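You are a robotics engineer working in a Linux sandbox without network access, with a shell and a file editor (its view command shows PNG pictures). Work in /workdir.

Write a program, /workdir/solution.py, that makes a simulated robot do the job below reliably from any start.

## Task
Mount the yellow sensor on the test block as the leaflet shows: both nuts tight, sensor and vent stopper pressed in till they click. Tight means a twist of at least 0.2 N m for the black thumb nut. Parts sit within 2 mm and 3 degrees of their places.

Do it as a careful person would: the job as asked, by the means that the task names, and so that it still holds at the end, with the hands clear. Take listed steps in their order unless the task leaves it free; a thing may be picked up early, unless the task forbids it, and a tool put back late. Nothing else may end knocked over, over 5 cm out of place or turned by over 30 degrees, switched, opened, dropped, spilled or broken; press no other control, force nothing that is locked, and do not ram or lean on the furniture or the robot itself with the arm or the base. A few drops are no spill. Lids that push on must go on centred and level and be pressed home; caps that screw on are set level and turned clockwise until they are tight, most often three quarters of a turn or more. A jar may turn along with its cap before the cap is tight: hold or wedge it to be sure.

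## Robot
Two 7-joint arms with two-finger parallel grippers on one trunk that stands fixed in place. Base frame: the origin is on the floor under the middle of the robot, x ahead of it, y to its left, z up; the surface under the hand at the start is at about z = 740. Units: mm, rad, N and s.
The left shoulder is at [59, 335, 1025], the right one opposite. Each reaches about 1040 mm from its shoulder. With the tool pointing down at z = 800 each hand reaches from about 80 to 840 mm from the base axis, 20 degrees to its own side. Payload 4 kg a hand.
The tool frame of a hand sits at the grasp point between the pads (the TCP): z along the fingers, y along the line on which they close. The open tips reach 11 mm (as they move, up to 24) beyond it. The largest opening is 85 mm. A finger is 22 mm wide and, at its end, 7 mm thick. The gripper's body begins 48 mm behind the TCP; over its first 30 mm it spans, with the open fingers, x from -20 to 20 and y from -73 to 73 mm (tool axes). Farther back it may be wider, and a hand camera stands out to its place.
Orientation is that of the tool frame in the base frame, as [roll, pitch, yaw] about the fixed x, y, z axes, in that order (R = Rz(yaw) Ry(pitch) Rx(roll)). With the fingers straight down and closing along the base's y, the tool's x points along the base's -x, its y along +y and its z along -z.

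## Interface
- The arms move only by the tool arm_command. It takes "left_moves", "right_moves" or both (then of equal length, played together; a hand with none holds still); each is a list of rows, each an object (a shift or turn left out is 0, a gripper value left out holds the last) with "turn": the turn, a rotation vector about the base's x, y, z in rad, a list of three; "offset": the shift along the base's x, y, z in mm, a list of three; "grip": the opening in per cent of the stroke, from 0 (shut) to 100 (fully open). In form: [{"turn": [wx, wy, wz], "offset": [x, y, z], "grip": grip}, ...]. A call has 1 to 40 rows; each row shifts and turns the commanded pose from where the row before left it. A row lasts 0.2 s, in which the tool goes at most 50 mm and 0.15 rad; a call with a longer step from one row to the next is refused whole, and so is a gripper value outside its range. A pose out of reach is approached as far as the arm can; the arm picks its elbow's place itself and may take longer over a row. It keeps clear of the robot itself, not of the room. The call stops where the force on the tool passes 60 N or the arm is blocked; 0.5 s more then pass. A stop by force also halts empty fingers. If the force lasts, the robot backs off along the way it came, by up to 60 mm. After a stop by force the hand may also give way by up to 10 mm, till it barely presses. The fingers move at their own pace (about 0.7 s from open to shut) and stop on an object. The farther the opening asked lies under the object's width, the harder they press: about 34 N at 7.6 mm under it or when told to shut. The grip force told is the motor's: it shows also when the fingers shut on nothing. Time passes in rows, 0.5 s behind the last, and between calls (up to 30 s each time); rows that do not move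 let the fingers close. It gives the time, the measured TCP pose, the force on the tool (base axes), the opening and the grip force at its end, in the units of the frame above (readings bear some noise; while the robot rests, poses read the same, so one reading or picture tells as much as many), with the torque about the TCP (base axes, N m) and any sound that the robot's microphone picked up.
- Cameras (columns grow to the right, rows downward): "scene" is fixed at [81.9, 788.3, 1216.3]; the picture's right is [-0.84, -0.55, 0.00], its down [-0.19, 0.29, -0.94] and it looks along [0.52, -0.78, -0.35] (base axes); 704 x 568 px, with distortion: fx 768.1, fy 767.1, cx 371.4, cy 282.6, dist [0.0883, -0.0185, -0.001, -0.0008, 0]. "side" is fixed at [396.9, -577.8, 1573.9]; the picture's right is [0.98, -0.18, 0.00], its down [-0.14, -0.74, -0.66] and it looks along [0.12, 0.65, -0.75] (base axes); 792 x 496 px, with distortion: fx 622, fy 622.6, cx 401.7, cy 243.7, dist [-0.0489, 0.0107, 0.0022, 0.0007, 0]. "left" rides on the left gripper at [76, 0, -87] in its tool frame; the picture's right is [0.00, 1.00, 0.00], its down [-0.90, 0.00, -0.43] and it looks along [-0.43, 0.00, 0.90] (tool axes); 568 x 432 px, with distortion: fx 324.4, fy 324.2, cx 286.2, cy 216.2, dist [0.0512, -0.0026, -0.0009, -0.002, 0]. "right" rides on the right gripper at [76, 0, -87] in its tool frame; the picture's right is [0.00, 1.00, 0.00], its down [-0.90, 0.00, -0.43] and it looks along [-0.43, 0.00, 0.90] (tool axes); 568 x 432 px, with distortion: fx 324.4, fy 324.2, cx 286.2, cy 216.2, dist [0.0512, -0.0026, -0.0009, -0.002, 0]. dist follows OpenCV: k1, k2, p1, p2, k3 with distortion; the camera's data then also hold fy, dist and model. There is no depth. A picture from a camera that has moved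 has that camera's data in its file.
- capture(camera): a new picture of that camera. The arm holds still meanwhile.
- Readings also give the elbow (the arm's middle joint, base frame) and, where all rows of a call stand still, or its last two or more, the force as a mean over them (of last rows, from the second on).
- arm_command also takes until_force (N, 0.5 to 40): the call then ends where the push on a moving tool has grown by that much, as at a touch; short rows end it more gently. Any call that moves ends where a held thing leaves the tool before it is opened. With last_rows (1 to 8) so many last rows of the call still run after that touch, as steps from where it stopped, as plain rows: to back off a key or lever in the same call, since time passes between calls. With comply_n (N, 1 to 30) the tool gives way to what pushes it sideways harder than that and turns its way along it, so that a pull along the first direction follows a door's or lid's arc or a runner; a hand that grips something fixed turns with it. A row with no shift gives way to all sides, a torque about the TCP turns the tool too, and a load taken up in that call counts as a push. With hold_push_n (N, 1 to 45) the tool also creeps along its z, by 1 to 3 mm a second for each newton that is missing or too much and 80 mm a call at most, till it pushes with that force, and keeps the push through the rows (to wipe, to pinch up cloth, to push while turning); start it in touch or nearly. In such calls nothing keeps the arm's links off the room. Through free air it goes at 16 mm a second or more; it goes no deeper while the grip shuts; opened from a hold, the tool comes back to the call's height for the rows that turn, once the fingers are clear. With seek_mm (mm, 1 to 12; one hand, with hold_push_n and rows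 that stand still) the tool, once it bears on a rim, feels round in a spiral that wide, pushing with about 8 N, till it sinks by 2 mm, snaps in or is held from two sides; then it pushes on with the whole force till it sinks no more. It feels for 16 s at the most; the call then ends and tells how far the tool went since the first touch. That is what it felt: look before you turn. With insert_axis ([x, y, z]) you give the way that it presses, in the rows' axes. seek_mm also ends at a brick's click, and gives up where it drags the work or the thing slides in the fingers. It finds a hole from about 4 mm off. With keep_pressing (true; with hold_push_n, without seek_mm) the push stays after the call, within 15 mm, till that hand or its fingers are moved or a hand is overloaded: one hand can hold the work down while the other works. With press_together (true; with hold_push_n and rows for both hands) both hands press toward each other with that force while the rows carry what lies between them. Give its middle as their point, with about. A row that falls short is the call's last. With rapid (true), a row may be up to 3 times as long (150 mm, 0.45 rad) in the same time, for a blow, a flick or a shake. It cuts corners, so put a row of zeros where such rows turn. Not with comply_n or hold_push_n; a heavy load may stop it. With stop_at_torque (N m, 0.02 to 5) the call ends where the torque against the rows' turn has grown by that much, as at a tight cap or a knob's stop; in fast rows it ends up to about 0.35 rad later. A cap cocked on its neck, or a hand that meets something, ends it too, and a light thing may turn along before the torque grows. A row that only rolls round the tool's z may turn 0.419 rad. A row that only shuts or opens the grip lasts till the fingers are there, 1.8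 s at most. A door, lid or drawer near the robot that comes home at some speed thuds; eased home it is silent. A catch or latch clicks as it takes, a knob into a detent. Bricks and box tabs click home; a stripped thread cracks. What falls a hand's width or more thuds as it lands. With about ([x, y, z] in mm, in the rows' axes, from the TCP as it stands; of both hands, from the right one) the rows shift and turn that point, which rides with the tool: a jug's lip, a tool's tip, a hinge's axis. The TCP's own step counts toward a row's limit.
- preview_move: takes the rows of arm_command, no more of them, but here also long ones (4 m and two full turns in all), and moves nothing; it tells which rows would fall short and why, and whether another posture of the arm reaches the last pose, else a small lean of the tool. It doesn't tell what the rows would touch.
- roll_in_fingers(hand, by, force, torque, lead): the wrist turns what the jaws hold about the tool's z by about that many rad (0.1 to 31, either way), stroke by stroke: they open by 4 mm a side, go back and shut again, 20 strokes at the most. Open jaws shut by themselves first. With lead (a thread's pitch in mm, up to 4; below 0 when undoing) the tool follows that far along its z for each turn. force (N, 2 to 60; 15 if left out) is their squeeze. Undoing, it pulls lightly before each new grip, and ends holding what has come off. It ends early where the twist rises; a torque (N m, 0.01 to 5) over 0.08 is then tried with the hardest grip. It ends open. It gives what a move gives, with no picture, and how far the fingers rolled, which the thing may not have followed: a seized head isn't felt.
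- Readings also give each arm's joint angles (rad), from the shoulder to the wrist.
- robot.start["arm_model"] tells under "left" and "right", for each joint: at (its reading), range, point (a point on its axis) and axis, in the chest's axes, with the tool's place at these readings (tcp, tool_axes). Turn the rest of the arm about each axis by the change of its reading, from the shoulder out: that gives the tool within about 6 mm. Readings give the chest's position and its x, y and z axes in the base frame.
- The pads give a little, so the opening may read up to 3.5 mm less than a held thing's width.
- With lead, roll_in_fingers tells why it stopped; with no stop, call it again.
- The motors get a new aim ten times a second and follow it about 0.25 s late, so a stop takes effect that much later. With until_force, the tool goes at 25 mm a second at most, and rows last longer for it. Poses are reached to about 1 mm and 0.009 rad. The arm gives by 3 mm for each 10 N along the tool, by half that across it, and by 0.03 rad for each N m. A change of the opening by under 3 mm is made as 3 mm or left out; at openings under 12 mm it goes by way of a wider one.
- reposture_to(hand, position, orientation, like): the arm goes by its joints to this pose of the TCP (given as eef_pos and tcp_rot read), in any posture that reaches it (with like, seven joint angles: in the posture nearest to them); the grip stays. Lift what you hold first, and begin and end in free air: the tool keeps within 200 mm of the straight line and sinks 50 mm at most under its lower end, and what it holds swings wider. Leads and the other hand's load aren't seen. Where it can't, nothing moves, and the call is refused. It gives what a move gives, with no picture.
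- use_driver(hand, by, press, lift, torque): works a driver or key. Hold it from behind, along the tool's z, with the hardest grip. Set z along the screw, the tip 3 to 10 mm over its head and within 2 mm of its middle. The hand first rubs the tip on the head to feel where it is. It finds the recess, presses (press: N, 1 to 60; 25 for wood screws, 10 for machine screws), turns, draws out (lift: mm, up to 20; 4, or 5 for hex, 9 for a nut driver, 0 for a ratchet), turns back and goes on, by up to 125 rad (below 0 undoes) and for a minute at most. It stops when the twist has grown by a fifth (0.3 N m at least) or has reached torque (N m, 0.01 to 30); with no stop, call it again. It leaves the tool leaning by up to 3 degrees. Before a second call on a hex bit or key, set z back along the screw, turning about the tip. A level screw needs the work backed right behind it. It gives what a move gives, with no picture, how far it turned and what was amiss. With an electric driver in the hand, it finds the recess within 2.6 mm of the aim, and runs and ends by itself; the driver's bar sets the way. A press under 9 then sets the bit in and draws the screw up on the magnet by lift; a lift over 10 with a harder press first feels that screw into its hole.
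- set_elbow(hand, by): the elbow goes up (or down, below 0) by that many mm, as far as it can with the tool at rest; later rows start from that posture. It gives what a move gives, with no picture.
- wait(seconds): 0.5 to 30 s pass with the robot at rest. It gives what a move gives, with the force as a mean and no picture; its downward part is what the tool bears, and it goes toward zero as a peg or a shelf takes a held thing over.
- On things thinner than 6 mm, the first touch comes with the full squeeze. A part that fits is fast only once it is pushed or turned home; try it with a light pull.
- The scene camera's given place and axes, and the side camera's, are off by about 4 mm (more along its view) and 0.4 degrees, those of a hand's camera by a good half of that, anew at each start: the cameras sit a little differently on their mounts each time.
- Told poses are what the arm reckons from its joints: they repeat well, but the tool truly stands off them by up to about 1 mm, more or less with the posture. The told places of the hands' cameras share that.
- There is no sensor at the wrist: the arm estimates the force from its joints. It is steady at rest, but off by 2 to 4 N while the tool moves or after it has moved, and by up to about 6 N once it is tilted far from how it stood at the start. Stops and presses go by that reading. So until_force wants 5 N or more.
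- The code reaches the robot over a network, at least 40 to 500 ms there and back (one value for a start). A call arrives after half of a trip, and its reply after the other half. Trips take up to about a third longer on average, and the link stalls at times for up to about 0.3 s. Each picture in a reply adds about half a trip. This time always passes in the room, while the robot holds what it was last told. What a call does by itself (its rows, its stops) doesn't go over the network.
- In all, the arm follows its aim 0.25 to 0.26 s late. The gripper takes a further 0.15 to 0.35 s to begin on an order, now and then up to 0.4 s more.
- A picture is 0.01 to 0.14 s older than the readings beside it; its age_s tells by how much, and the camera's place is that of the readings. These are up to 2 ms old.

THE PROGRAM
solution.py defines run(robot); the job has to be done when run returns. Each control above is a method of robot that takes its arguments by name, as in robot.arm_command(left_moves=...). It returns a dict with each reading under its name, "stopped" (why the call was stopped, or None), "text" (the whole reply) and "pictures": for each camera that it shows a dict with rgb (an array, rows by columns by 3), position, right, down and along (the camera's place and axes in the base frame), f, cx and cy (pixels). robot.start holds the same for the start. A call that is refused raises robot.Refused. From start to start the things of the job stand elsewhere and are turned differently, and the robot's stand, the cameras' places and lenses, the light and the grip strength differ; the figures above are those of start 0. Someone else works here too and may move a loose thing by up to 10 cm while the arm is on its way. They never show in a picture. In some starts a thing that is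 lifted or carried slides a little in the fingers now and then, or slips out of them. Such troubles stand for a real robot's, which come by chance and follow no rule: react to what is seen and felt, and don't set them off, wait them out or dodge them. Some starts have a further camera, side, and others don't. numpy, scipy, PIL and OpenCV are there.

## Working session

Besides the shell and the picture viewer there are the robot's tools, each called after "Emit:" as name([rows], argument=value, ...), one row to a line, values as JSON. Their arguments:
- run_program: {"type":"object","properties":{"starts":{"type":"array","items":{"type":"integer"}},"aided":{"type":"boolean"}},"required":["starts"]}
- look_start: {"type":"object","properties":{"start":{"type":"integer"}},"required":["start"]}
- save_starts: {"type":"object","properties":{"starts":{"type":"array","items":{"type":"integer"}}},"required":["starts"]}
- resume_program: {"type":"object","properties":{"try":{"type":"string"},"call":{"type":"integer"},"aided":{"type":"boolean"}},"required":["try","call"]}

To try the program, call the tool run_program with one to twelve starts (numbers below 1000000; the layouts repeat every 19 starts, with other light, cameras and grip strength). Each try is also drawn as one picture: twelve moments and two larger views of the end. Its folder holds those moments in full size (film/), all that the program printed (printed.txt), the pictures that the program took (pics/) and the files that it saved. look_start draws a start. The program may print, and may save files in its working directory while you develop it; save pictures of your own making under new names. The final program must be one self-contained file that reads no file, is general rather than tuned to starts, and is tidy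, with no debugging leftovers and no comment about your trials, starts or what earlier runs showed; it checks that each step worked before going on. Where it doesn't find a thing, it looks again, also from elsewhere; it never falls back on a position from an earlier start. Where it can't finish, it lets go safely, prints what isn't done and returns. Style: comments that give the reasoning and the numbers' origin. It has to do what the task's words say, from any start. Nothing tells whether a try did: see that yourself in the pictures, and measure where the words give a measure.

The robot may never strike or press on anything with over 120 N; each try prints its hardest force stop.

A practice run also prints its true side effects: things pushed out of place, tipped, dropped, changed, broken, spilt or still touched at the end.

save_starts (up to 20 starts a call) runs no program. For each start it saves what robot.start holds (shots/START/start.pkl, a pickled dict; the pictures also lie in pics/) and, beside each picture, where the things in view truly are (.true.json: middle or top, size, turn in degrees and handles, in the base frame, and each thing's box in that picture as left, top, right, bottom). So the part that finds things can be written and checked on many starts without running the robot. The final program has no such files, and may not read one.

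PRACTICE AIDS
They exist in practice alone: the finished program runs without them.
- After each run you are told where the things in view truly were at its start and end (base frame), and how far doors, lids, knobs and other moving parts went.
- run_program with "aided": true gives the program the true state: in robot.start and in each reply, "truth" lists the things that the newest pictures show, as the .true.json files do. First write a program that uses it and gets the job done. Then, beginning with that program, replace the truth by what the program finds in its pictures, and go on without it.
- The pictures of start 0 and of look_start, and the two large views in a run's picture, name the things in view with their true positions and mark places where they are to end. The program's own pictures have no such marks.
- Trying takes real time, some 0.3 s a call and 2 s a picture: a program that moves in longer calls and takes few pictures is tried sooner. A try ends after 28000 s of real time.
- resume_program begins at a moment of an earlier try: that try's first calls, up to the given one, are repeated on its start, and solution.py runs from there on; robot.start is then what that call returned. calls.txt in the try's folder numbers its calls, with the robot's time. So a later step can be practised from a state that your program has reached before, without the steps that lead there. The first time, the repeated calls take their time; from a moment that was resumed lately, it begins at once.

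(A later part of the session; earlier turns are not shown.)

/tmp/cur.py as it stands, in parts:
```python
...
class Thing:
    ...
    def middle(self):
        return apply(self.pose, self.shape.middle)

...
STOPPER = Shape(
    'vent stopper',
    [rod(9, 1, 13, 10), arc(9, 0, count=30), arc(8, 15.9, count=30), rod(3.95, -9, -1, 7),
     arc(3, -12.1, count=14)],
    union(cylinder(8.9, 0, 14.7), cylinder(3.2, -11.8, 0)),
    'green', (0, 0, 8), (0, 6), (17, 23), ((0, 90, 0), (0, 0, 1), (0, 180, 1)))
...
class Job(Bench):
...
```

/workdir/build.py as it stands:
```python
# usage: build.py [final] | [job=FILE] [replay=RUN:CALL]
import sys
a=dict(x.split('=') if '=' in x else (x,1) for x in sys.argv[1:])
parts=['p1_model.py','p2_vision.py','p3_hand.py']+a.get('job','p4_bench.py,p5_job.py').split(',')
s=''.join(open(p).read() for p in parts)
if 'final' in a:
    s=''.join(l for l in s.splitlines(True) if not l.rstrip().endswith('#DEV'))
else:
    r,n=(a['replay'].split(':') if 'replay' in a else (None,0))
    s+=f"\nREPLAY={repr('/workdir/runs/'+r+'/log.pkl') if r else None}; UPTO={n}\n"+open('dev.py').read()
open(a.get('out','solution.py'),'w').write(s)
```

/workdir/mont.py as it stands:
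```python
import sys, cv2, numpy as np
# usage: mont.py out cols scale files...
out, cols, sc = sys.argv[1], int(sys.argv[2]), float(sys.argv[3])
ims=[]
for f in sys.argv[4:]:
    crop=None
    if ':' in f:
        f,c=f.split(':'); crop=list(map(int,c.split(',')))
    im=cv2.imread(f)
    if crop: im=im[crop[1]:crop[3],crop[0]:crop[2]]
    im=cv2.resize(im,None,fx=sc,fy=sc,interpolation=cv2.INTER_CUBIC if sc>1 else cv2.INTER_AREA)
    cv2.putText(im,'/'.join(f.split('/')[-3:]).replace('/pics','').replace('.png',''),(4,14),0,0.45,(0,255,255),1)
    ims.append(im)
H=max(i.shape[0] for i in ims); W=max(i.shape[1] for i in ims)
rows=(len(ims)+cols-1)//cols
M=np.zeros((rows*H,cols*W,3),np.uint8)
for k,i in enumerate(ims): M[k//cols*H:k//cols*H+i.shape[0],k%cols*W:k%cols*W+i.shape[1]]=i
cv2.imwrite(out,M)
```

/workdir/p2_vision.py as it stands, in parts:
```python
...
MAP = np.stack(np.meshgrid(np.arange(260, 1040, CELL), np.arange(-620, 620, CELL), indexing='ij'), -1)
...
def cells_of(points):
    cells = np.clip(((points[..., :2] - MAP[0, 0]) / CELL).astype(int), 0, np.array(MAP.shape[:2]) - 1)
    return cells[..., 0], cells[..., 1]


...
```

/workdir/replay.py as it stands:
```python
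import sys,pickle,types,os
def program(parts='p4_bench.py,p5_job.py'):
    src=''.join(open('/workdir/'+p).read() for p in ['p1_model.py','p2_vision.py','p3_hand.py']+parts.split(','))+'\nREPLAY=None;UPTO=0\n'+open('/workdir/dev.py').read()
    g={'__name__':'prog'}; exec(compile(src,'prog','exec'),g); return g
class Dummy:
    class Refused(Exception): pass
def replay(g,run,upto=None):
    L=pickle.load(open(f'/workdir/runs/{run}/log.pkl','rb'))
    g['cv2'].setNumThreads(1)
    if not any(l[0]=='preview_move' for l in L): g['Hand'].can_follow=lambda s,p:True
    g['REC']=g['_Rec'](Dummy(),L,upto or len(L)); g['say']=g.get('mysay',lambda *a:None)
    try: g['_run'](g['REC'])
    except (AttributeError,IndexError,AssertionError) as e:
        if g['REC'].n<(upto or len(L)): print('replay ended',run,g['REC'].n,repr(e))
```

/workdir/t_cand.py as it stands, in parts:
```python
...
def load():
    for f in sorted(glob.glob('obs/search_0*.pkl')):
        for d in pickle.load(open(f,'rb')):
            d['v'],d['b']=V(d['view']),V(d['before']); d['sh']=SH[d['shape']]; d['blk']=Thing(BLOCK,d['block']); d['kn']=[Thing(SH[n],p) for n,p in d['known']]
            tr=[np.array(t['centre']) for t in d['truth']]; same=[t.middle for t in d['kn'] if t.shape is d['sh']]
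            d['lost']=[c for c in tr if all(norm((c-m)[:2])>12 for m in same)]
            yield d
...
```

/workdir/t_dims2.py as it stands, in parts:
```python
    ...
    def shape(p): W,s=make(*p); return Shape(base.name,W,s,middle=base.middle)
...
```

Emit:
run_program(starts=[122,123,124,125,126,127,128,129,130,131,132,133])

```text
start 122: the program ran to its end; ended at 932 s after 388 calls; force stops 0; side effects: none; picture: runs/063_start122/film.png
truly, at the start (base frame, mm): centring ring middle [633.0, 75.0, 745.0], turned -33.0 degrees; adapter flange middle [392.0, -75.0, 755.0], turned 51.0 degrees; claw clamp middle [586.0, -263.0, 749.0], turned 163.0 degrees; claw clamp middle [633.0, -351.0, 749.0], turned -137.0 degrees; black thumb nut middle [698.0, -104.0, 748.0], turned 37.0 degrees; black thumb nut middle [733.0, -263.0, 748.0], turned 70.0 degrees; yellow sensor middle [538.0, 179.0, 756.0], turned -121.0 degrees; vent stopper middle [681.0, 182.0, 749.0], turned -11.0 degrees; red scrap tray middle [610.0, 410.0, 754.0], turned -90.0 degrees; sensor stand middle [720.0, 40.0, 751.0], turned -90.0 degrees
truly, at the end (base frame, mm): centring ring middle [580.0, -71.0, 776.0], turned -47.0 degrees; adapter flange middle [580.0, -71.0, 793.0], turned 66.0 degrees; claw clamp middle [580.0, -34.0, 783.0], turned 90.0 degrees; claw clamp middle [580.0, -106.0, 783.0], turned -90.0 degrees; black thumb nut middle [580.0, -28.0, 800.0], turned -21.0 degrees; black thumb nut middle [580.0, -112.0, 800.0], turned 49.0 degrees; yellow sensor middle [580.0, -71.0, 832.0], turned 66.0 degrees; vent stopper middle [580.0, -162.0, 776.0], turned -67.0 degrees; red scrap tray middle [610.0, 410.0, 754.0], turned -90.0 degrees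; silver end plate middle [430.0, -760.0, 755.0], turned -90.0 degrees

start 123: the program ran to its end; ended at 995 s after 419 calls; force stops 0; side effects: none; picture: runs/063_start123/film.png
truly, at the start (base frame, mm): centring ring middle [434.0, 8.0, 745.0], turned -13.0 degrees; adapter flange middle [745.0, -23.0, 755.0], turned -127.0 degrees; claw clamp middle [594.0, -148.0, 749.0], turned -4.0 degrees; claw clamp middle [481.0, -153.0, 749.0], turned -120.0 degrees; black thumb nut middle [715.0, -188.0, 748.0], turned 1.0 degrees; black thumb nut middle [684.0, -120.0, 748.0], turned 122.0 degrees; yellow sensor middle [814.0, 275.0, 756.0], turned -110.0 degrees; vent stopper middle [461.0, 200.0, 749.0], turned 49.0 degrees
truly, at the end (base frame, mm): centring ring middle [580.0, 29.0, 776.0], turned -1.0 degrees; adapter flange middle [580.0, 29.0, 793.0], turned -52.0 degrees; claw clamp middle [580.0, 66.0, 783.0], turned 90.0 degrees; claw clamp middle [581.0, -6.0, 783.0], turned -90.0 degrees; black thumb nut middle [580.0, -12.0, 800.0], turned -16.0 degrees; black thumb nut middle [580.0, 72.0, 800.0], turned 120.0 degrees; yellow sensor middle [580.0, 29.0, 832.0], turned 71.0 degrees; vent stopper middle [580.0, -62.0, 776.0], turned -140.0 degrees; silver end plate middle [430.0, -660.0, 755.0], turned -90.0 degrees; red scrap tray middle [610.0, 510.0, 754.0], turned -90.0 degrees; black middle plate middle [430.0, -780.0, 745.0], turned -90.0 degrees; thin stator middle [530.0, -780.0, 749.0], turned -90.0 degrees

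start 124: the program ran to its end; ended at 994 s after 419 calls; force stops 0; side effects: none; picture: runs/063_start124/film.png
truly, at the start (base frame, mm): centring ring middle [434.0, -46.0, 745.0], turned -161.0 degrees; adapter flange middle [461.0, 231.0, 755.0], turned -171.0 degrees; claw clamp middle [454.0, 52.0, 749.0], turned 65.0 degrees; claw clamp middle [705.0, 91.0, 749.0], turned 150.0 degrees; black thumb nut middle [451.0, 120.0, 748.0], turned -122.0 degrees; black thumb nut middle [731.0, -153.0, 748.0], turned -98.0 degrees; yellow sensor middle [574.0, 241.0, 756.0], turned 74.0 degrees; vent stopper middle [647.0, 160.0, 749.0], turned -166.0 degrees; sensor stand middle [693.0, 216.0, 751.0], turned -97.0 degrees; red scrap tray middle [610.0, 510.0, 754.0], turned -90.0 degrees
truly, at the end (base frame, mm): centring ring middle [580.0, 31.0, 776.0], turned -160.0 degrees; adapter flange middle [580.0, 30.0, 793.0], turned 174.0 degrees; claw clamp middle [580.0, -6.0, 783.0], turned -90.0 degrees; claw clamp middle [579.0, 67.0, 783.0], turned 90.0 degrees; black thumb nut middle [580.0, 72.0, 800.0], turned -156.0 degrees; black thumb nut middle [580.0, -12.0, 800.0], turned -132.0 degrees; yellow sensor middle [580.0, 30.0, 832.0], turned -119.0 degrees; vent stopper middle [580.0, -62.0, 776.0], turned -71.0 degrees; silver end plate middle [430.0, -660.0, 755.0], turned -90.0 degrees; red scrap tray middle [610.0, 510.0, 754.0], turned -90.0 degrees; black middle plate middle [430.0, -780.0, 745.0], turned -90.0 degrees; thin stator middle [530.0, -780.0, 749.0], turned -90.0 degrees

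start 125: the program ran to its end; ended at 1032 s after 409 calls; force stops 0; side effects: none; picture: runs/063_start125/film.png
truly, at the start (base frame, mm): centring ring middle [431.0, 70.0, 745.0], turned 172.0 degrees; adapter flange middle [533.0, 308.0, 755.0], turned -131.0 degrees; claw clamp middle [376.0, -128.0, 749.0], turned 61.0 degrees; claw clamp middle [575.0, -194.0, 749.0], turned -109.0 degrees; black thumb nut middle [596.0, 193.0, 748.0], turned 38.0 degrees; black thumb nut middle [707.0, -216.0, 748.0], turned -127.0 degrees; yellow sensor middle [731.0, -48.0, 756.0], turned -38.0 degrees; vent stopper middle [714.0, 217.0, 749.0], turned 133.0 degrees; sensor stand middle [720.0, 140.0, 751.0], turned -90.0 degrees; red scrap tray middle [610.0, 510.0, 754.0], turned -90.0 degrees
truly, at the end (base frame, mm): centring ring middle [580.0, 30.0, 776.0], turned 157.0 degrees; adapter flange middle [580.0, 30.0, 793.0], turned -160.0 degrees; claw clamp middle [580.0, -6.0, 783.0], turned -90.0 degrees; claw clamp middle [580.0, 67.0, 783.0], turned 90.0 degrees; black thumb nut middle [580.0, 72.0, 800.0], turned -13.0 degrees; black thumb nut middle [580.0, -12.0, 800.0], turned -160.0 degrees; yellow sensor middle [580.0, 30.0, 832.0], turned 100.0 degrees; vent stopper middle [580.0, -62.0, 776.0], turned -150.0 degrees; silver end plate middle [430.0, -660.0, 755.0], turned -90.0 degrees; red scrap tray middle [610.0, 510.0, 754.0], turned -90.0 degrees; black middle plate middle [430.0, -780.0, 745.0], turned -90.0 degrees; thin stator middle [530.0, -780.0, 749.0], turned -90.0 degrees

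start 126: the program ran to its end; ended at 262 s after 154 calls; force stops 0; side effects: none; picture: runs/063_start126/film.png
truly, at the start (base frame, mm): centring ring middle [690.0, 370.0, 745.0], turned -87.0 degrees; adapter flange middle [518.0, 356.0, 755.0], turned -83.0 degrees; claw clamp middle [429.0, 22.0, 749.0], turned -112.0 degrees; claw clamp middle [807.0, -198.0, 749.0], turned 107.0 degrees; black thumb nut middle [593.0, -109.0, 748.0], turned -7.0 degrees; black thumb nut middle [468.0, -61.0, 748.0], turned -85.0 degrees; yellow sensor middle [421.0, 229.0, 756.0], turned 167.0 degrees; vent stopper middle [658.0, -31.0, 749.0], turned -95.0 degrees; sensor stand middle [720.0, 190.0, 751.0], turned -90.0 degrees; red scrap tray middle [610.0, 560.0, 754.0], turned -90.0 degrees
truly, at the end (base frame, mm): centring ring middle [580.0, 80.0, 776.0], turned -117.0 degrees; adapter flange middle [580.0, 80.0, 793.0], turned -113.0 degrees; claw clamp middle [581.0, 116.0, 783.0], turned 89.0 degrees; claw clamp middle [864.0, -154.0, 749.0], turned 121.0 degrees; black thumb nut middle [593.0, -109.0, 748.0], turned -7.0 degrees; black thumb nut middle [468.0, -61.0, 748.0], turned -85.0 degrees; yellow sensor middle [421.0, 229.0, 756.0], turned 167.0 degrees; vent stopper middle [658.0, -31.0, 749.0], turned -95.0 degrees; silver end plate middle [430.0, -610.0, 755.0], turned -90.0 degrees; red scrap tray middle [610.0, 560.0, 754.0], turned -90.0 degrees; black middle plate middle [430.0, -730.0, 745.0], turned -90.0 degrees; thin stator middle [530.0, -730.0, 749.0], turned -90.0 degrees; thick stator middle [630.0, -730.0, 753.0], turned -90.0 degrees
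Stopped: the claw clamp lies where no hand can take it. Not mounted: claw clamp, thumb nut, thumb nut, yellow sensor, vent stopper

start 127: the program ran to its end; ended at 1194 s after 439 calls; force stops 0; side effects: none; picture: runs/063_start127/film.png
truly, at the start (base frame, mm): centring ring middle [485.0, -38.0, 745.0], turned -113.0 degrees; adapter flange middle [592.0, 153.0, 755.0], turned -120.0 degrees; claw clamp middle [683.0, -302.0, 749.0], turned -113.0 degrees; claw clamp middle [784.0, -278.0, 749.0], turned 86.0 degrees; black thumb nut middle [712.0, -143.0, 748.0], turned -58.0 degrees; black thumb nut middle [564.0, -246.0, 748.0], turned 179.0 degrees; yellow sensor middle [663.0, 251.0, 756.0], turned -74.0 degrees; vent stopper middle [717.0, 1.0, 749.0], turned 62.0 degrees; sensor stand middle [770.0, 90.0, 751.0], turned -90.0 degrees; red scrap tray middle [660.0, 460.0, 754.0], turned -90.0 degrees
truly, at the end (base frame, mm): centring ring middle [630.0, -20.0, 776.0], turned -129.0 degrees; adapter flange middle [630.0, -20.0, 793.0], turned -132.0 degrees; claw clamp middle [631.0, 16.0, 783.0], turned 90.0 degrees; claw clamp middle [630.0, -56.0, 783.0], turned -90.0 degrees; black thumb nut middle [630.0, 22.0, 800.0], turned -119.0 degrees; black thumb nut middle [630.0, -62.0, 800.0], turned 160.0 degrees; yellow sensor middle [630.0, -20.0, 832.0], turned 75.0 degrees; vent stopper middle [630.0, -112.0, 776.0], turned -134.0 degrees; silver end plate middle [480.0, -710.0, 755.0], turned -90.0 degrees; red scrap tray middle [660.0, 460.0, 754.0], turned -90.0 degrees

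start 128: the program ran to its end; ended at 1109 s after 432 calls; force stops 2, the hardest at 60 N; side effects: none; picture: runs/063_start128/film.png
truly, at the start (base frame, mm): centring ring middle [453.0, 97.0, 745.0], turned 58.0 degrees; adapter flange middle [562.0, 121.0, 755.0], turned 115.0 degrees; claw clamp middle [696.0, -91.0, 749.0], turned -168.0 degrees; claw clamp middle [699.0, -272.0, 749.0], turned 121.0 degrees; black thumb nut middle [598.0, -332.0, 748.0], turned 177.0 degrees; black thumb nut middle [473.0, -156.0, 748.0], turned 112.0 degrees; yellow sensor middle [660.0, 241.0, 756.0], turned 103.0 degrees; vent stopper middle [713.0, 145.0, 749.0], turned 142.0 degrees
truly, at the end (base frame, mm): centring ring middle [580.0, -70.0, 776.0], turned 44.0 degrees; adapter flange middle [580.0, -70.0, 793.0], turned 100.0 degrees; claw clamp middle [580.0, -34.0, 783.0], turned 90.0 degrees; claw clamp middle [580.0, -106.0, 783.0], turned -90.0 degrees; black thumb nut middle [580.0, -112.0, 800.0], turned 170.0 degrees; black thumb nut middle [580.0, -28.0, 800.0], turned 83.0 degrees; yellow sensor middle [580.0, -70.0, 832.0], turned -86.0 degrees; vent stopper middle [580.0, -162.0, 776.0], turned -166.0 degrees; red scrap tray middle [610.0, 410.0, 754.0], turned -90.0 degrees; silver end plate middle [430.0, -760.0, 755.0], turned -90.0 degrees; new filter element middle [600.0, 770.0, 768.0], turned -90.0 degrees

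start 129: the program ran to its end; ended at 1007 s after 407 calls; force stops 0; side effects: none; picture: runs/063_start129/film.png
truly, at the start (base frame, mm): centring ring middle [647.0, 285.0, 745.0], turned -179.0 degrees; adapter flange middle [444.0, 201.0, 755.0], turned -32.0 degrees; claw clamp middle [665.0, -251.0, 749.0], turned -63.0 degrees; claw clamp middle [538.0, -171.0, 749.0], turned 142.0 degrees; black thumb nut middle [484.0, 26.0, 748.0], turned -23.0 degrees; black thumb nut middle [675.0, -62.0, 748.0], turned 67.0 degrees; yellow sensor middle [507.0, 373.0, 756.0], turned -66.0 degrees; vent stopper middle [447.0, 95.0, 749.0], turned -153.0 degrees; sensor stand middle [720.0, 190.0, 751.0], turned -90.0 degrees; red scrap tray middle [610.0, 560.0, 754.0], turned -90.0 degrees
truly, at the end (base frame, mm): centring ring middle [580.0, 80.0, 776.0], turned 165.0 degrees; adapter flange middle [580.0, 80.0, 793.0], turned -65.0 degrees; claw clamp middle [580.0, 45.0, 783.0], turned -90.0 degrees; claw clamp middle [580.0, 116.0, 783.0], turned 89.0 degrees; black thumb nut middle [580.0, 38.0, 800.0], turned -55.0 degrees; black thumb nut middle [580.0, 122.0, 800.0], turned 59.0 degrees; yellow sensor middle [580.0, 80.0, 832.0], turned 75.0 degrees; vent stopper middle [580.0, -12.0, 776.0], turned -137.0 degrees; silver end plate middle [430.0, -610.0, 755.0], turned -90.0 degrees; red scrap tray middle [610.0, 560.0, 754.0], turned -90.0 degrees; black middle plate middle [430.0, -730.0, 745.0], turned -90.0 degrees; thin stator middle [530.0, -730.0, 749.0], turned -90.0 degrees; thick stator middle [630.0, -730.0, 753.0], turned -90.0 degrees

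start 130: the program ran to its end; ended at 1685 s after 712 calls; force stops 0; side effects: none; picture: runs/063_start130/film.png
truly, at the start (base frame, mm): centring ring middle [687.0, 396.0, 745.0], turned -123.0 degrees; adapter flange middle [687.0, 70.0, 755.0], turned 89.0 degrees; claw clamp middle [672.0, -292.0, 749.0], turned -73.0 degrees; claw clamp middle [468.0, -232.0, 749.0], turned 26.0 degrees; black thumb nut middle [657.0, -214.0, 748.0], turned -21.0 degrees; black thumb nut middle [678.0, -112.0, 748.0], turned 174.0 degrees; yellow sensor middle [376.0, 277.0, 756.0], turned -17.0 degrees; vent stopper middle [518.0, 174.0, 749.0], turned -113.0 degrees
truly, at the end (base frame, mm): centring ring middle [579.0, 80.0, 776.0], turned -139.0 degrees; adapter flange middle [580.0, 80.0, 793.0], turned 65.0 degrees; claw clamp middle [580.0, 44.0, 783.0], turned -90.0 degrees; claw clamp middle [580.0, 116.0, 783.0], turned 90.0 degrees; black thumb nut middle [580.0, 38.0, 800.0], turned 95.0 degrees; black thumb nut middle [580.0, 122.0, 800.0], turned -180.0 degrees; yellow sensor middle [580.0, 80.0, 832.0], turned 74.0 degrees; vent stopper middle [580.0, -12.0, 776.0], turned -118.0 degrees; silver end plate middle [430.0, -610.0, 755.0], turned -90.0 degrees; red scrap tray middle [610.0, 560.0, 754.0], turned -90.0 degrees; black middle plate middle [430.0, -730.0, 745.0], turned -90.0 degrees; thin stator middle [530.0, -730.0, 749.0], turned -90.0 degrees; thick stator middle [630.0, -730.0, 753.0], turned -90.0 degrees

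start 131: the program ran to its end; ended at 1021 s after 441 calls; force stops 0; side effects: none; picture: runs/063_start131/film.png
truly, at the start (base frame, mm): centring ring middle [593.0, 219.0, 745.0], turned -100.0 degrees; adapter flange middle [798.0, 47.0, 755.0], turned 118.0 degrees; claw clamp middle [739.0, 264.0, 749.0], turned -173.0 degrees; claw clamp middle [604.0, -260.0, 749.0], turned -77.0 degrees; black thumb nut middle [664.0, -116.0, 748.0], turned 106.0 degrees; black thumb nut middle [652.0, -218.0, 748.0], turned -90.0 degrees; yellow sensor middle [560.0, 2.0, 756.0], turned -138.0 degrees; vent stopper middle [610.0, 352.0, 749.0], turned 45.0 degrees
truly, at the end (base frame, mm): centring ring middle [680.0, 80.0, 776.0], turned -130.0 degrees; adapter flange middle [681.0, 79.0, 793.0], turned 40.0 degrees; claw clamp middle [680.0, 116.0, 783.0], turned 90.0 degrees; claw clamp middle [681.0, 44.0, 783.0], turned -90.0 degrees; black thumb nut middle [680.0, 122.0, 800.0], turned 101.0 degrees; black thumb nut middle [680.0, 38.0, 800.0], turned -111.0 degrees; yellow sensor middle [681.0, 79.0, 832.0], turned 90.0 degrees; vent stopper middle [680.0, -12.0, 776.0], turned -133.0 degrees; silver end plate middle [530.0, -610.0, 755.0], turned -90.0 degrees; black middle plate middle [530.0, -730.0, 745.0], turned -90.0 degrees; red scrap tray middle [710.0, 560.0, 754.0], turned -90.0 degrees; thin stator middle [630.0, -730.0, 749.0], turned -90.0 degrees

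start 132: the program ran to its end; ended at 1087 s after 456 calls; force stops 0; side effects: none; picture: runs/063_start132/film.png
truly, at the start (base frame, mm): centring ring middle [507.0, 184.0, 745.0], turned -169.0 degrees; adapter flange middle [628.0, 283.0, 755.0], turned -115.0 degrees; claw clamp middle [564.0, -190.0, 749.0], turned 48.0 degrees; claw clamp middle [658.0, -223.0, 749.0], turned -175.0 degrees; black thumb nut middle [736.0, -180.0, 748.0], turned -61.0 degrees; black thumb nut middle [625.0, -139.0, 748.0], turned 180.0 degrees; yellow sensor middle [472.0, 69.0, 756.0], turned 5.0 degrees; vent stopper middle [672.0, -97.0, 749.0], turned 108.0 degrees
truly, at the end (base frame, mm): centring ring middle [630.0, 80.0, 776.0], turned -168.0 degrees; adapter flange middle [631.0, 80.0, 793.0], turned -144.0 degrees; claw clamp middle [630.0, 116.0, 783.0], turned 90.0 degrees; claw clamp middle [629.0, 44.0, 783.0], turned -90.0 degrees; black thumb nut middle [630.0, 38.0, 800.0], turned -78.0 degrees; black thumb nut middle [630.0, 122.0, 800.0], turned 157.0 degrees; yellow sensor middle [631.0, 80.0, 832.0], turned -130.0 degrees; vent stopper middle [630.0, -12.0, 776.0], turned -99.0 degrees; silver end plate middle [480.0, -610.0, 755.0], turned -90.0 degrees; black middle plate middle [480.0, -730.0, 745.0], turned -90.0 degrees; red scrap tray middle [660.0, 560.0, 754.0], turned -90.0 degrees; thin stator middle [580.0, -730.0, 749.0], turned -90.0 degrees

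start 133: the program ran to its end; ended at 1094 s after 449 calls; force stops 0; side effects: none; picture: runs/063_start133/film.png
truly, at the start (base frame, mm): centring ring middle [493.0, 49.0, 745.0], turned -60.0 degrees; adapter flange middle [673.0, 326.0, 755.0], turned -147.0 degrees; claw clamp middle [418.0, -34.0, 749.0], turned -99.0 degrees; claw clamp middle [766.0, 5.0, 749.0], turned -40.0 degrees; black thumb nut middle [754.0, -143.0, 748.0], turned 97.0 degrees; black thumb nut middle [771.0, -255.0, 748.0], turned -82.0 degrees; yellow sensor middle [504.0, 150.0, 756.0], turned -67.0 degrees; vent stopper middle [519.0, 213.0, 749.0], turned -120.0 degrees
truly, at the end (base frame, mm): centring ring middle [630.0, 129.0, 776.0], turned -29.0 degrees; adapter flange middle [630.0, 130.0, 793.0], turned -177.0 degrees; claw clamp middle [630.0, 94.0, 783.0], turned -90.0 degrees; claw clamp middle [629.0, 166.0, 783.0], turned 89.0 degrees; black thumb nut middle [630.0, 172.0, 800.0], turned 134.0 degrees; black thumb nut middle [630.0, 88.0, 800.0], turned -37.0 degrees; yellow sensor middle [630.0, 130.0, 832.0], turned 75.0 degrees; vent stopper middle [630.0, 38.0, 776.0], turned -134.0 degrees; silver end plate middle [480.0, -560.0, 755.0], turned -90.0 degrees; black middle plate middle [480.0, -680.0, 745.0], turned -90.0 degrees; thin stator middle [580.0, -680.0, 749.0], turned -90.0 degrees; red scrap tray middle [660.0, 610.0, 754.0], turned -90.0 degrees; thick stator middle [680.0, -680.0, 753.0], turned -90.0 degrees
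```

```bash
cd /workdir; cat > lp.py <<'E'
import json,glob,sys
r,a,b=sys.argv[1],int(sys.argv[2]),int(sys.argv[3])
for f in sorted(glob.glob(f'runs/{r}/pics/*.json')):
    n=int(f.split('/')[-1][:3])
    if a<=n<=b:
        j=json.load(open(f)); p,d=j['position'],j['along']; k=(750-p[2])/d[2]
        print(f.split('/')[-1][:-5], [round(x) for x in p], '->',round(p[0]+k*d[0]),round(p[1]+k*d[1]))
E
python3 lp.py 063_start126 125 999; echo; python3 lp.py 063_start128 60 999 | paste - - ; grep -v "arm_command$\|capture$\|preview_move$\|roll_in" runs/063_start128/calls.txt; echo;  python3 lp.py 063_start130 60 999 | paste - - -
```

```text
132_left [580, 43, 930] -> 580 129
135_left [580, 43, 903] -> 580 116
148_left [580, 39, 949] -> 581 134
151_left [580, 2, 947] -> 580 97
157_right [859, -177, 923] -> 806 -196
161_right [600, -74, 1087] -> 599 -235
164_right [600, 106, 1087] -> 599 -55
167_right [801, -102, 909] -> 863 -167
173_right [802, -256, 894] -> 862 -165
177_right [721, -165, 921] -> 866 -153

060_left [539, -220, 944] -> 583 -66	063_left [562, -86, 1035] -> 579 -86
067_left [527, 116, 910] -> 453 96	078_left [645, -108, 895] -> 584 -74
090_left [646, -109, 941] -> 567 -64	094_left [629, 82, 910] -> 562 119
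104_left [618, -137, 918] -> 576 -68	107_left [618, -137, 903] -> 581 -74
111_left [618, -136, 903] -> 581 -73	114_left [618, -136, 903] -> 581 -74
120_left [618, -137, 947] -> 572 -57	126_right [771, -76, 915] -> 693 -92
136_right [580, -108, 932] -> 578 -22	139_right [580, -108, 907] -> 579 -33
153_right [580, -111, 950] -> 579 -16	156_right [580, -149, 948] -> 578 -55
159_right [737, -340, 915] -> 696 -272	169_right [579, -34, 931] -> 578 -120
173_right [579, -34, 905] -> 579 -109	179_right [579, -34, 913] -> 579 -112
192_right [578, -31, 949] -> 579 -125	195_right [579, 7, 947] -> 579 -87
199_right [471, -80, 916] -> 471 -159	208_right [560, 44, 932] -> 581 -40
282_right [542, 39, 967] -> 592 -51	285_right [616, -257, 916] -> 595 -333
295_right [579, -38, 932] -> 579 -124	363_right [526, -58, 967] -> 597 -131
368_left [733, 265, 920] -> 654 246	372_left [676, 170, 919] -> 658 249
381_left [573, 240, 884] -> 509 240	390_right [487, 148, 908] -> 500 244
395_right [410, 222, 912] -> 503 240	405_right [592, -120, 985] -> 550 37
412_right [559, 2, 1000] -> 590 -112	421_right [580, 7, 1001] -> 579 -113
428_right [817, -145, 914] -> 1048 -192	435_right [906, -141, 981] -> 984 -209
443_left [419, -85, 980] -> 599 -84	446_left [708, 68, 913] -> 708 146
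449_left [707, 225, 913] -> 707 146	452_left [754, 210, 912] -> 707 148
455_left [770, 101, 913] -> 708 148	465_left [525, -178, 928] -> 644 -146
473_left [652, -120, 988] -> 566 -171	484_right [512, -125, 945] -> 593 -172
1 2.5 s reposture_to
2 7.1 s reposture_to
373 991.2 s reposture_to
380 1001.1 s reposture_to

062_left [581, 225, 979] -> 579 46	067_left [598, -105, 1086] -> 601 56	070_left [514, 94, 912] -> 515 172
074_left [515, 248, 911] -> 514 171	078_left [707, 471, 910] -> 688 398	088_left [644, 116, 895] -> 585 82
098_left [647, 119, 941] -> 568 73	101_left [763, 69, 909] -> 687 70	107_right [541, -70, 944] -> 586 84
113_left [674, -61, 915] -> 692 6	117_left [673, 93, 906] -> 692 5	121_left [696, 89, 907] -> 690 8
133_left [634, 134, 917] -> 578 77	136_left [634, 133, 903] -> 583 82	139_left [634, 133, 903] -> 582 82
142_left [633, 134, 903] -> 582 82	147_left [634, 135, 947] -> 569 68	151_left [538, -200, 914] -> 466 -234
160_left [580, 197, 932] -> 580 109	164_left [580, 196, 905] -> 580 122	176_left [580, 194, 949] -> 580 100
180_left [580, 156, 948] -> 580 63	185_right [648, -222, 914] -> 671 -297	195_right [578, 118, 930] -> 579 30
198_right [579, 117, 905] -> 579 43	211_right [579, 120, 949] -> 579 25	214_right [580, 157, 947] -> 580 63
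217_right [698, -38, 915] -> 677 -114	227_right [560, 196, 932] -> 582 112	301_right [555, 195, 967] -> 588 97
304_right [676, -140, 914] -> 656 -215	313_right [579, 114, 932] -> 579 27	509_right [525, 92, 967] -> 598 19
512_right [525, -19, 966] -> 599 55	517_left [579, -41, 967] -> 580 64	520_left [579, 116, 967] -> 580 11
523_left [599, -106, 1086] -> 601 58	527_left [482, -62, 912] -> 482 16	530_left [482, 92, 912] -> 483 14
533_left [515, 87, 906] -> 483 20	542_left [345, -111, 829] -> 402 -12	551_right [411, 77, 916] -> 411 -2
554_right [411, -78, 916] -> 411 2	558_right [449, 65, 917] -> 411 -6	567_right [448, -37, 895] -> 379 33
574_right [410, 76, 915] -> 410 -2	577_right [411, -77, 915] -> 410 2	580_right [454, -66, 915] -> 410 0
590_right [633, -17, 932] -> 572 45	659_right [531, 98, 967] -> 596 18	664_left [408, 364, 955] -> 379 271
667_left [471, 247, 955] -> 378 277	676_left [592, 130, 984] -> 552 -27	687_left [559, 5, 1002] -> 592 120
696_left [542, 13, 1000] -> 601 117	701_right [487, 98, 913] -> 515 170	706_right [444, 196, 912] -> 516 168
716_right [466, 13, 830] -> 407 115	725_left [372, 186, 911] -> 410 120	728_left [478, 159, 910] -> 412 121
731_left [600, 75, 1087] -> 601 236	734_left [413, 39, 912] -> 413 117	737_left [412, 193, 913] -> 413 115
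740_left [374, 184, 912] -> 412 116	743_left [481, 154, 913] -> 414 117	752_left [541, -52, 930] -> 629 36
759_left [635, 44, 946] -> 569 -24	769_left [648, 27, 945] -> 567 -20	
```

View /workdir/runs/063_start126/film.png

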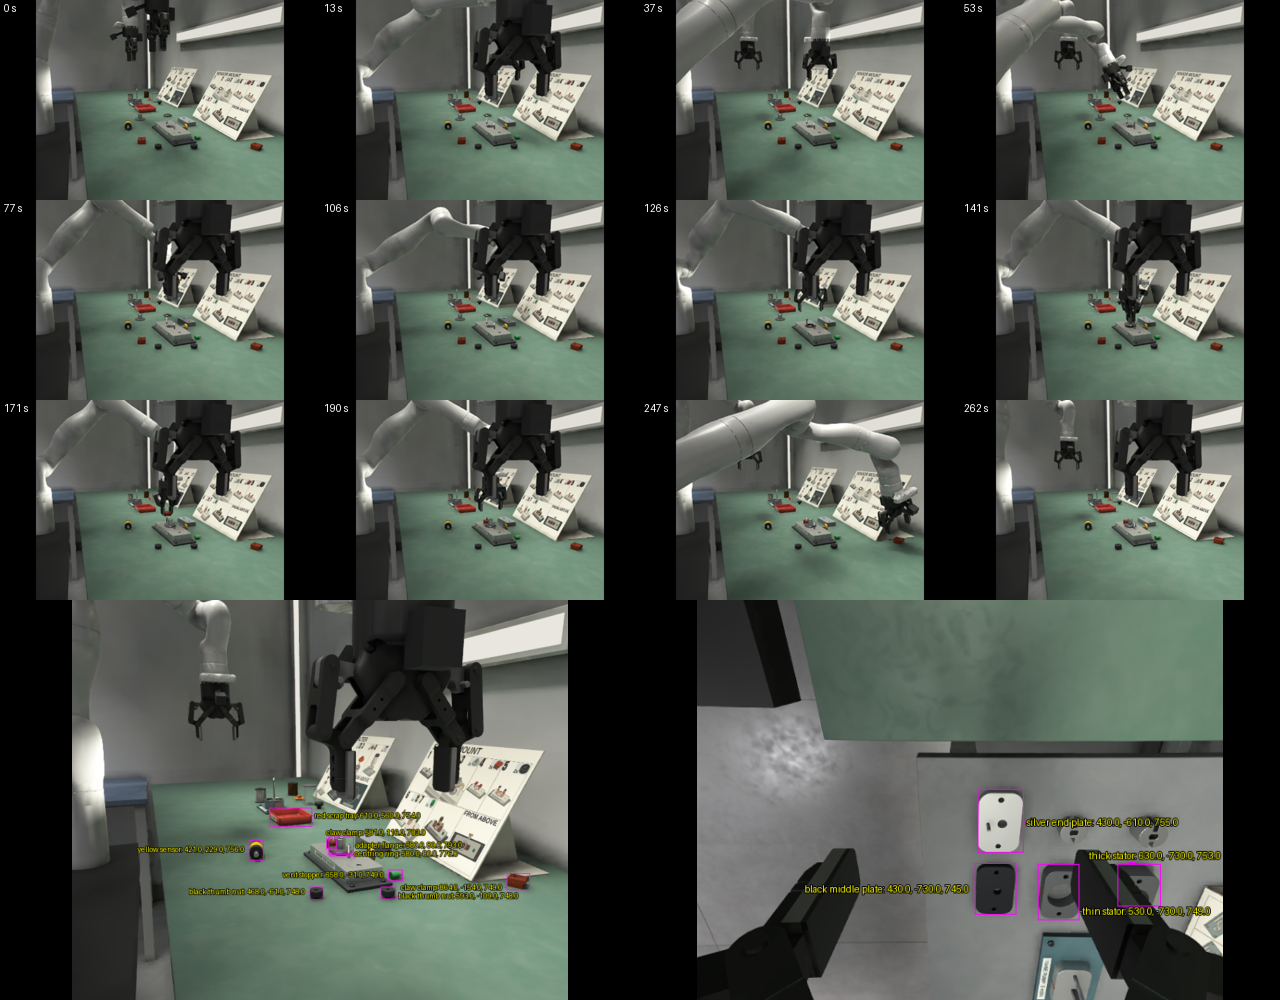

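```bash
cd /workdir; P=runs/063_start128/pics; Q=runs/063_start126/pics; R=runs/063_start130/pics; python3 mont.py v/m.png 4 0.62 $Q/157_right.png $Q/167_right.png $Q/173_right.png $Q/177_right.png $P/421_right.png $P/428_right.png $P/435_right.png $P/443_left.png $R/313_right.png $R/509_right.png $R/512_right.png $R/527_left.png; sed -n 362,392p runs/063_start128/calls.txt | paste - - -; ls runs/063_start128/film; python3 build.py
```

```text
362 973.0 s arm_command	363 974.1 s arm_command	364 976.5 s arm_command
365 978.8 s arm_command	366 980.3 s arm_command	367 980.6 s preview_move
368 981.7 s arm_command	369 982.0 s capture	370 983.7 s preview_move
371 986.7 s arm_command	372 988.2 s arm_command	373 991.2 s reposture_to
374 991.5 s preview_move	375 993.7 s arm_command	376 994.0 s capture
377 994.4 s preview_move	378 998.2 s arm_command	379 999.7 s arm_command
380 1001.1 s reposture_to	381 1001.4 s preview_move	382 1004.1 s arm_command
383 1004.3 s capture	384 1005.1 s preview_move	385 1010.3 s arm_command
386 1012.0 s arm_command	387 1012.9 s arm_command	388 1013.2 s preview_move
389 1019.0 s arm_command	390 1019.3 s capture	391 1020.1 s preview_move
392 1026.0 s arm_command		
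00_0s.png
01_41s.png
02_80s.png
03_124s.png
04_174s.png
05_241s.png
06_349s.png
07_493s.png
08_686s.png
09_815s.png
10_959s.png
11_1109s.png
```

View /workdir/v/m.png

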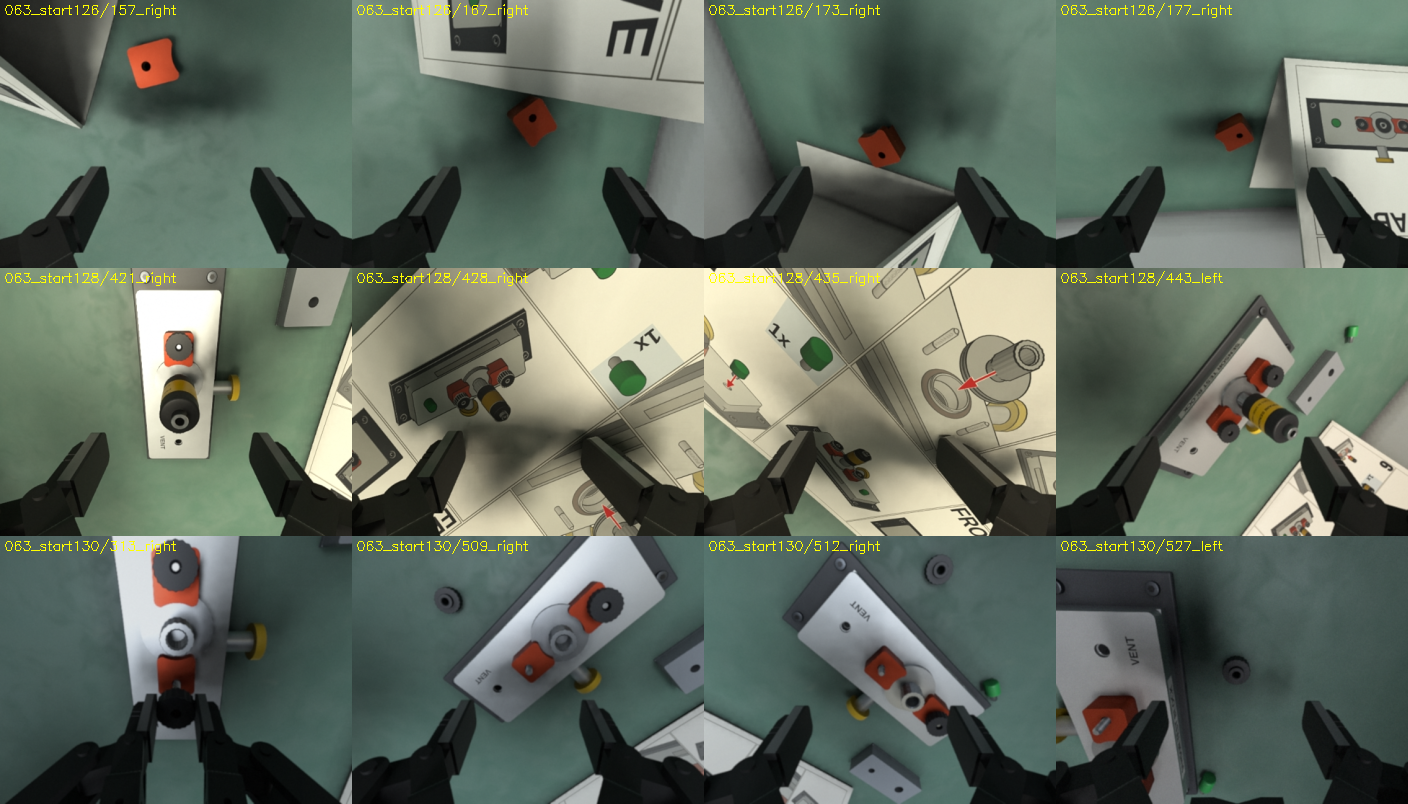

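Emit:
run_program(starts=[126,128,130], aided=true)

```text
start 126: the program ran to its end; ended at 1031 s after 417 calls; force stops 0; side effects: none; picture: runs/064_start126/film.png
truly, at the start (base frame, mm): centring ring middle [690.0, 370.0, 745.0], turned -87.0 degrees; adapter flange middle [518.0, 356.0, 755.0], turned -83.0 degrees; claw clamp middle [429.0, 22.0, 749.0], turned -112.0 degrees; claw clamp middle [807.0, -198.0, 749.0], turned 107.0 degrees; black thumb nut middle [593.0, -109.0, 748.0], turned -7.0 degrees; black thumb nut middle [468.0, -61.0, 748.0], turned -85.0 degrees; yellow sensor middle [421.0, 229.0, 756.0], turned 167.0 degrees; vent stopper middle [658.0, -31.0, 749.0], turned -95.0 degrees; sensor stand middle [720.0, 190.0, 751.0], turned -90.0 degrees; red scrap tray middle [610.0, 560.0, 754.0], turned -90.0 degrees
truly, at the end (base frame, mm): centring ring middle [581.0, 80.0, 776.0], turned -118.0 degrees; adapter flange middle [581.0, 80.0, 793.0], turned -113.0 degrees; claw clamp middle [580.0, 116.0, 783.0], turned 90.0 degrees; claw clamp middle [579.0, 44.0, 783.0], turned -90.0 degrees; black thumb nut middle [580.0, 122.0, 800.0], turned -23.0 degrees; black thumb nut middle [580.0, 38.0, 800.0], turned -120.0 degrees; yellow sensor middle [581.0, 80.0, 832.0], turned -150.0 degrees; vent stopper middle [580.0, -12.0, 776.0], turned -144.0 degrees; silver end plate middle [430.0, -610.0, 755.0], turned -90.0 degrees; red scrap tray middle [610.0, 560.0, 754.0], turned -90.0 degrees; black middle plate middle [430.0, -730.0, 745.0], turned -90.0 degrees; thin stator middle [530.0, -730.0, 749.0], turned -90.0 degrees; thick stator middle [630.0, -730.0, 753.0], turned -90.0 degrees
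cpu 47 calls 417

start 128: the program ran to its end; ended at 1090 s after 422 calls; force stops 3, the hardest at 60 N; side effects: none; picture: runs/064_start128/film.png
truly, at the start (base frame, mm): centring ring middle [453.0, 97.0, 745.0], turned 58.0 degrees; adapter flange middle [562.0, 121.0, 755.0], turned 115.0 degrees; claw clamp middle [696.0, -91.0, 749.0], turned -168.0 degrees; claw clamp middle [699.0, -272.0, 749.0], turned 121.0 degrees; black thumb nut middle [598.0, -332.0, 748.0], turned 177.0 degrees; black thumb nut middle [473.0, -156.0, 748.0], turned 112.0 degrees; yellow sensor middle [660.0, 241.0, 756.0], turned 103.0 degrees; vent stopper middle [713.0, 145.0, 749.0], turned 142.0 degrees
truly, at the end (base frame, mm): centring ring middle [580.0, -69.0, 776.0], turned 45.0 degrees; adapter flange middle [580.0, -70.0, 793.0], turned 100.0 degrees; claw clamp middle [580.0, -34.0, 783.0], turned 90.0 degrees; claw clamp middle [580.0, -106.0, 783.0], turned -90.0 degrees; black thumb nut middle [580.0, -112.0, 800.0], turned 164.0 degrees; black thumb nut middle [580.0, -28.0, 800.0], turned 81.0 degrees; yellow sensor middle [580.0, -70.0, 832.0], turned -85.0 degrees; vent stopper middle [580.0, -162.0, 776.0], turned -171.0 degrees; red scrap tray middle [610.0, 410.0, 754.0], turned -90.0 degrees; silver end plate middle [430.0, -760.0, 755.0], turned -90.0 degrees; new filter element middle [600.0, 770.0, 768.0], turned -90.0 degrees
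[361] FLY short True [-9.91 24.22 28.17] time_s: 968.4
left_eef_pos: [378.8, 481.3, 1019.9]
left_tcp_rot: [-3.14, 0.002, -1.569]
left_contact_force: [0.5, -0.3, 1.3]
left_wrist_torque: [-0.12, 0.03, 0.03]
left_width: 41.4
left_grasp_force: 0 0.75
[368] FLY short True [ 4.46 14.84 54.9 ] time_s: 981.4
left_eef_pos: [380.2, 481.1, 1019.0]
left_tcp_rot: [-3.141, 0.003, -1.569]
left_contact_force: [-0.1, -0.5, 0.7]
left_wrist_torque: [-0.02, -0.09, 0.06]
left_width: 41.4
left_grasp_force 0.81
cpu 61 calls 422

start 130: the program ran to its end; ended at 1044 s after 430 calls; force stops 0; side effects: none; picture: runs/064_start130/film.png
truly, at the start (base frame, mm): centring ring middle [687.0, 396.0, 745.0], turned -123.0 degrees; adapter flange middle [687.0, 70.0, 755.0], turned 89.0 degrees; claw clamp middle [672.0, -292.0, 749.0], turned -73.0 degrees; claw clamp middle [468.0, -232.0, 749.0], turned 26.0 degrees; black thumb nut middle [657.0, -214.0, 748.0], turned -21.0 degrees; black thumb nut middle [678.0, -112.0, 748.0], turned 174.0 degrees; yellow sensor middle [376.0, 277.0, 756.0], turned -17.0 degrees; vent stopper middle [518.0, 174.0, 749.0], turned -113.0 degrees
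truly, at the end (base frame, mm): centring ring middle [581.0, 81.0, 776.0], turned -138.0 degrees; adapter flange middle [580.0, 80.0, 793.0], turned 92.0 degrees; claw clamp middle [580.0, 45.0, 783.0], turned -90.0 degrees; claw clamp middle [580.0, 117.0, 783.0], turned 91.0 degrees; black thumb nut middle [580.0, 38.0, 800.0], turned -42.0 degrees; black thumb nut middle [580.0, 122.0, 800.0], turned 178.0 degrees; yellow sensor middle [580.0, 80.0, 832.0], turned 75.0 degrees; vent stopper middle [580.0, -12.0, 776.0], turned -112.0 degrees; silver end plate middle [430.0, -610.0, 755.0], turned -90.0 degrees; red scrap tray middle [610.0, 560.0, 754.0], turned -90.0 degrees; black middle plate middle [430.0, -730.0, 745.0], turned -90.0 degrees; thin stator middle [530.0, -730.0, 749.0], turned -90.0 degrees; thick stator middle [630.0, -730.0, 753.0], turned -90.0 degrees
cpu 79 calls 430
```

```bash
cd /workdir; head -5 runs/064_start128/trace.txt | cut -c1-200; cat t_clut.py; cat > t_128.py <<'E'
from replay import *
import numpy as np,cv2
g=program(); globals().update({k:v for k,v in g.items() if not k.startswith('__')})
class Stop(Exception): pass
J={}
def assemble(self): J['j']=self; raise Stop
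Job.assemble=assemble
_det=detect
def det(view,shape,table,known):
    r=_det(view,shape,table,known)
    for t in r:
        if shape is STOPPER: print('  det',shape.name,t.middle.round(),round(t.support,2))
    return r
g['detect']=det
out=[]
for run in sys.argv[1:]:
    try: replay(g,run)
    except Stop: pass
    j=J['j']; print(run,[(t.shape.name[-5:],t.middle[:2].round().tolist(),round(t.support,2)) for t in j.loose])
    im=np.zeros(MAP.shape[:2]+(3,),np.uint8); im[j.seen]=(70,70,70); im[j.bare]=(60,120,60); im[...,2]=np.maximum(im[...,2],np.clip(j.clutter*1.2+60*(j.clutter>0),0,255)); im[j.leaflet,0]=160
    for t in [j.block]+j.loose:
        c=cells_of(t.cloud); im[c]=(255,255,255)
    out.append(im[::-1,::-1])
cv2.imwrite('v/m.png',np.hstack(out))
E
python3 t_128.py 064_start128 064_start126
```

```text
[34] right calibrated 0.85 [-0.07 -0.07  0.  ] [-0.95  0.55 -0.12] block [579.04 -86.07 774.7 ]
[48] left calibrated 0.87 [-0.31 -0.07  0.03] [-0.77  2.04 -1.19] block [579.29 -85.66 775.15]
[48] survey [] []
[51] centring ring left 0.86 [452.11  95.64 748.13] 0.75 err [-0.9 -1.4  1.1] w 50.6 lean [0. 0.] stage None
[56]   grip 50.0 20.3
from replay import *
import numpy as np,cv2
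g=program(); ims=[]
class Done(Exception): pass
def assemble(self):
    im=np.zeros(self.bare.shape+(3,),np.uint8); im[self.bare]=(0,90,0); im[self.seen&~self.bare]=(120,120,120); im[...,2]=np.maximum(im[...,2],np.clip(self.clutter*1.0+(self.clutter>0)*60,0,255))
    L=g['REC'].log; t=[t for l in L for t in l[2].get('truth',[]) if 'leaflet' in t['name']][:1]
    print(RUN,self.block.middle.round(),[(q['centre'],q['size'],q['yaw']) for q in t], 'foot',g['MAP'][self.leaflet][:,0].min() if self.leaflet.any() else None,g['MAP'][self.leaflet][:,1].min() if self.leaflet.any() else None,g['MAP'][self.leaflet][:,1].max() if self.leaflet.any() else None)
    ims.append(im[::-1,::-1]); raise Done
g['Job'].assemble=assemble
for RUN in sys.argv[2:]:
    try: replay(g,RUN)
    except Done: pass
cv2.imwrite(sys.argv[1],np.hstack(ims))
  det vent stopper [708. 148. 750.] 0.6
  det vent stopper [ 950. -186.  750.] 0.68
064_start128 [('ensor', [658.0, 245.0], 0.81), ('stand', [720.0, 40.0], 0.97), (' ring', [452.0, 96.0], 0.76), ('lange', [561.0, 120.0], 0.72), ('clamp', [695.0, -92.0], 0.9), ('clamp', [697.0, -273.0], 0.92), ('b nut', [596.0, -334.0], 0.79), ('b nut', [472.0, -157.0], 0.82), ('opper', [950.0, -186.0], 0.68)]
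  det vent stopper [652. -32. 750.] 0.68
064_start126 [('ensor', [424.0, 233.0], 0.7), (' ring', [691.0, 370.0], 0.85), ('lange', [518.0, 356.0], 0.76), ('stand', [720.0, 189.0], 0.95), ('clamp', [429.0, 21.0], 0.84), ('opper', [652.0, -32.0], 0.68), ('b nut', [468.0, -61.0], 0.79), ('b nut', [593.0, -109.0], 0.72), ('clamp', [807.0, -196.0], 0.9)]
```

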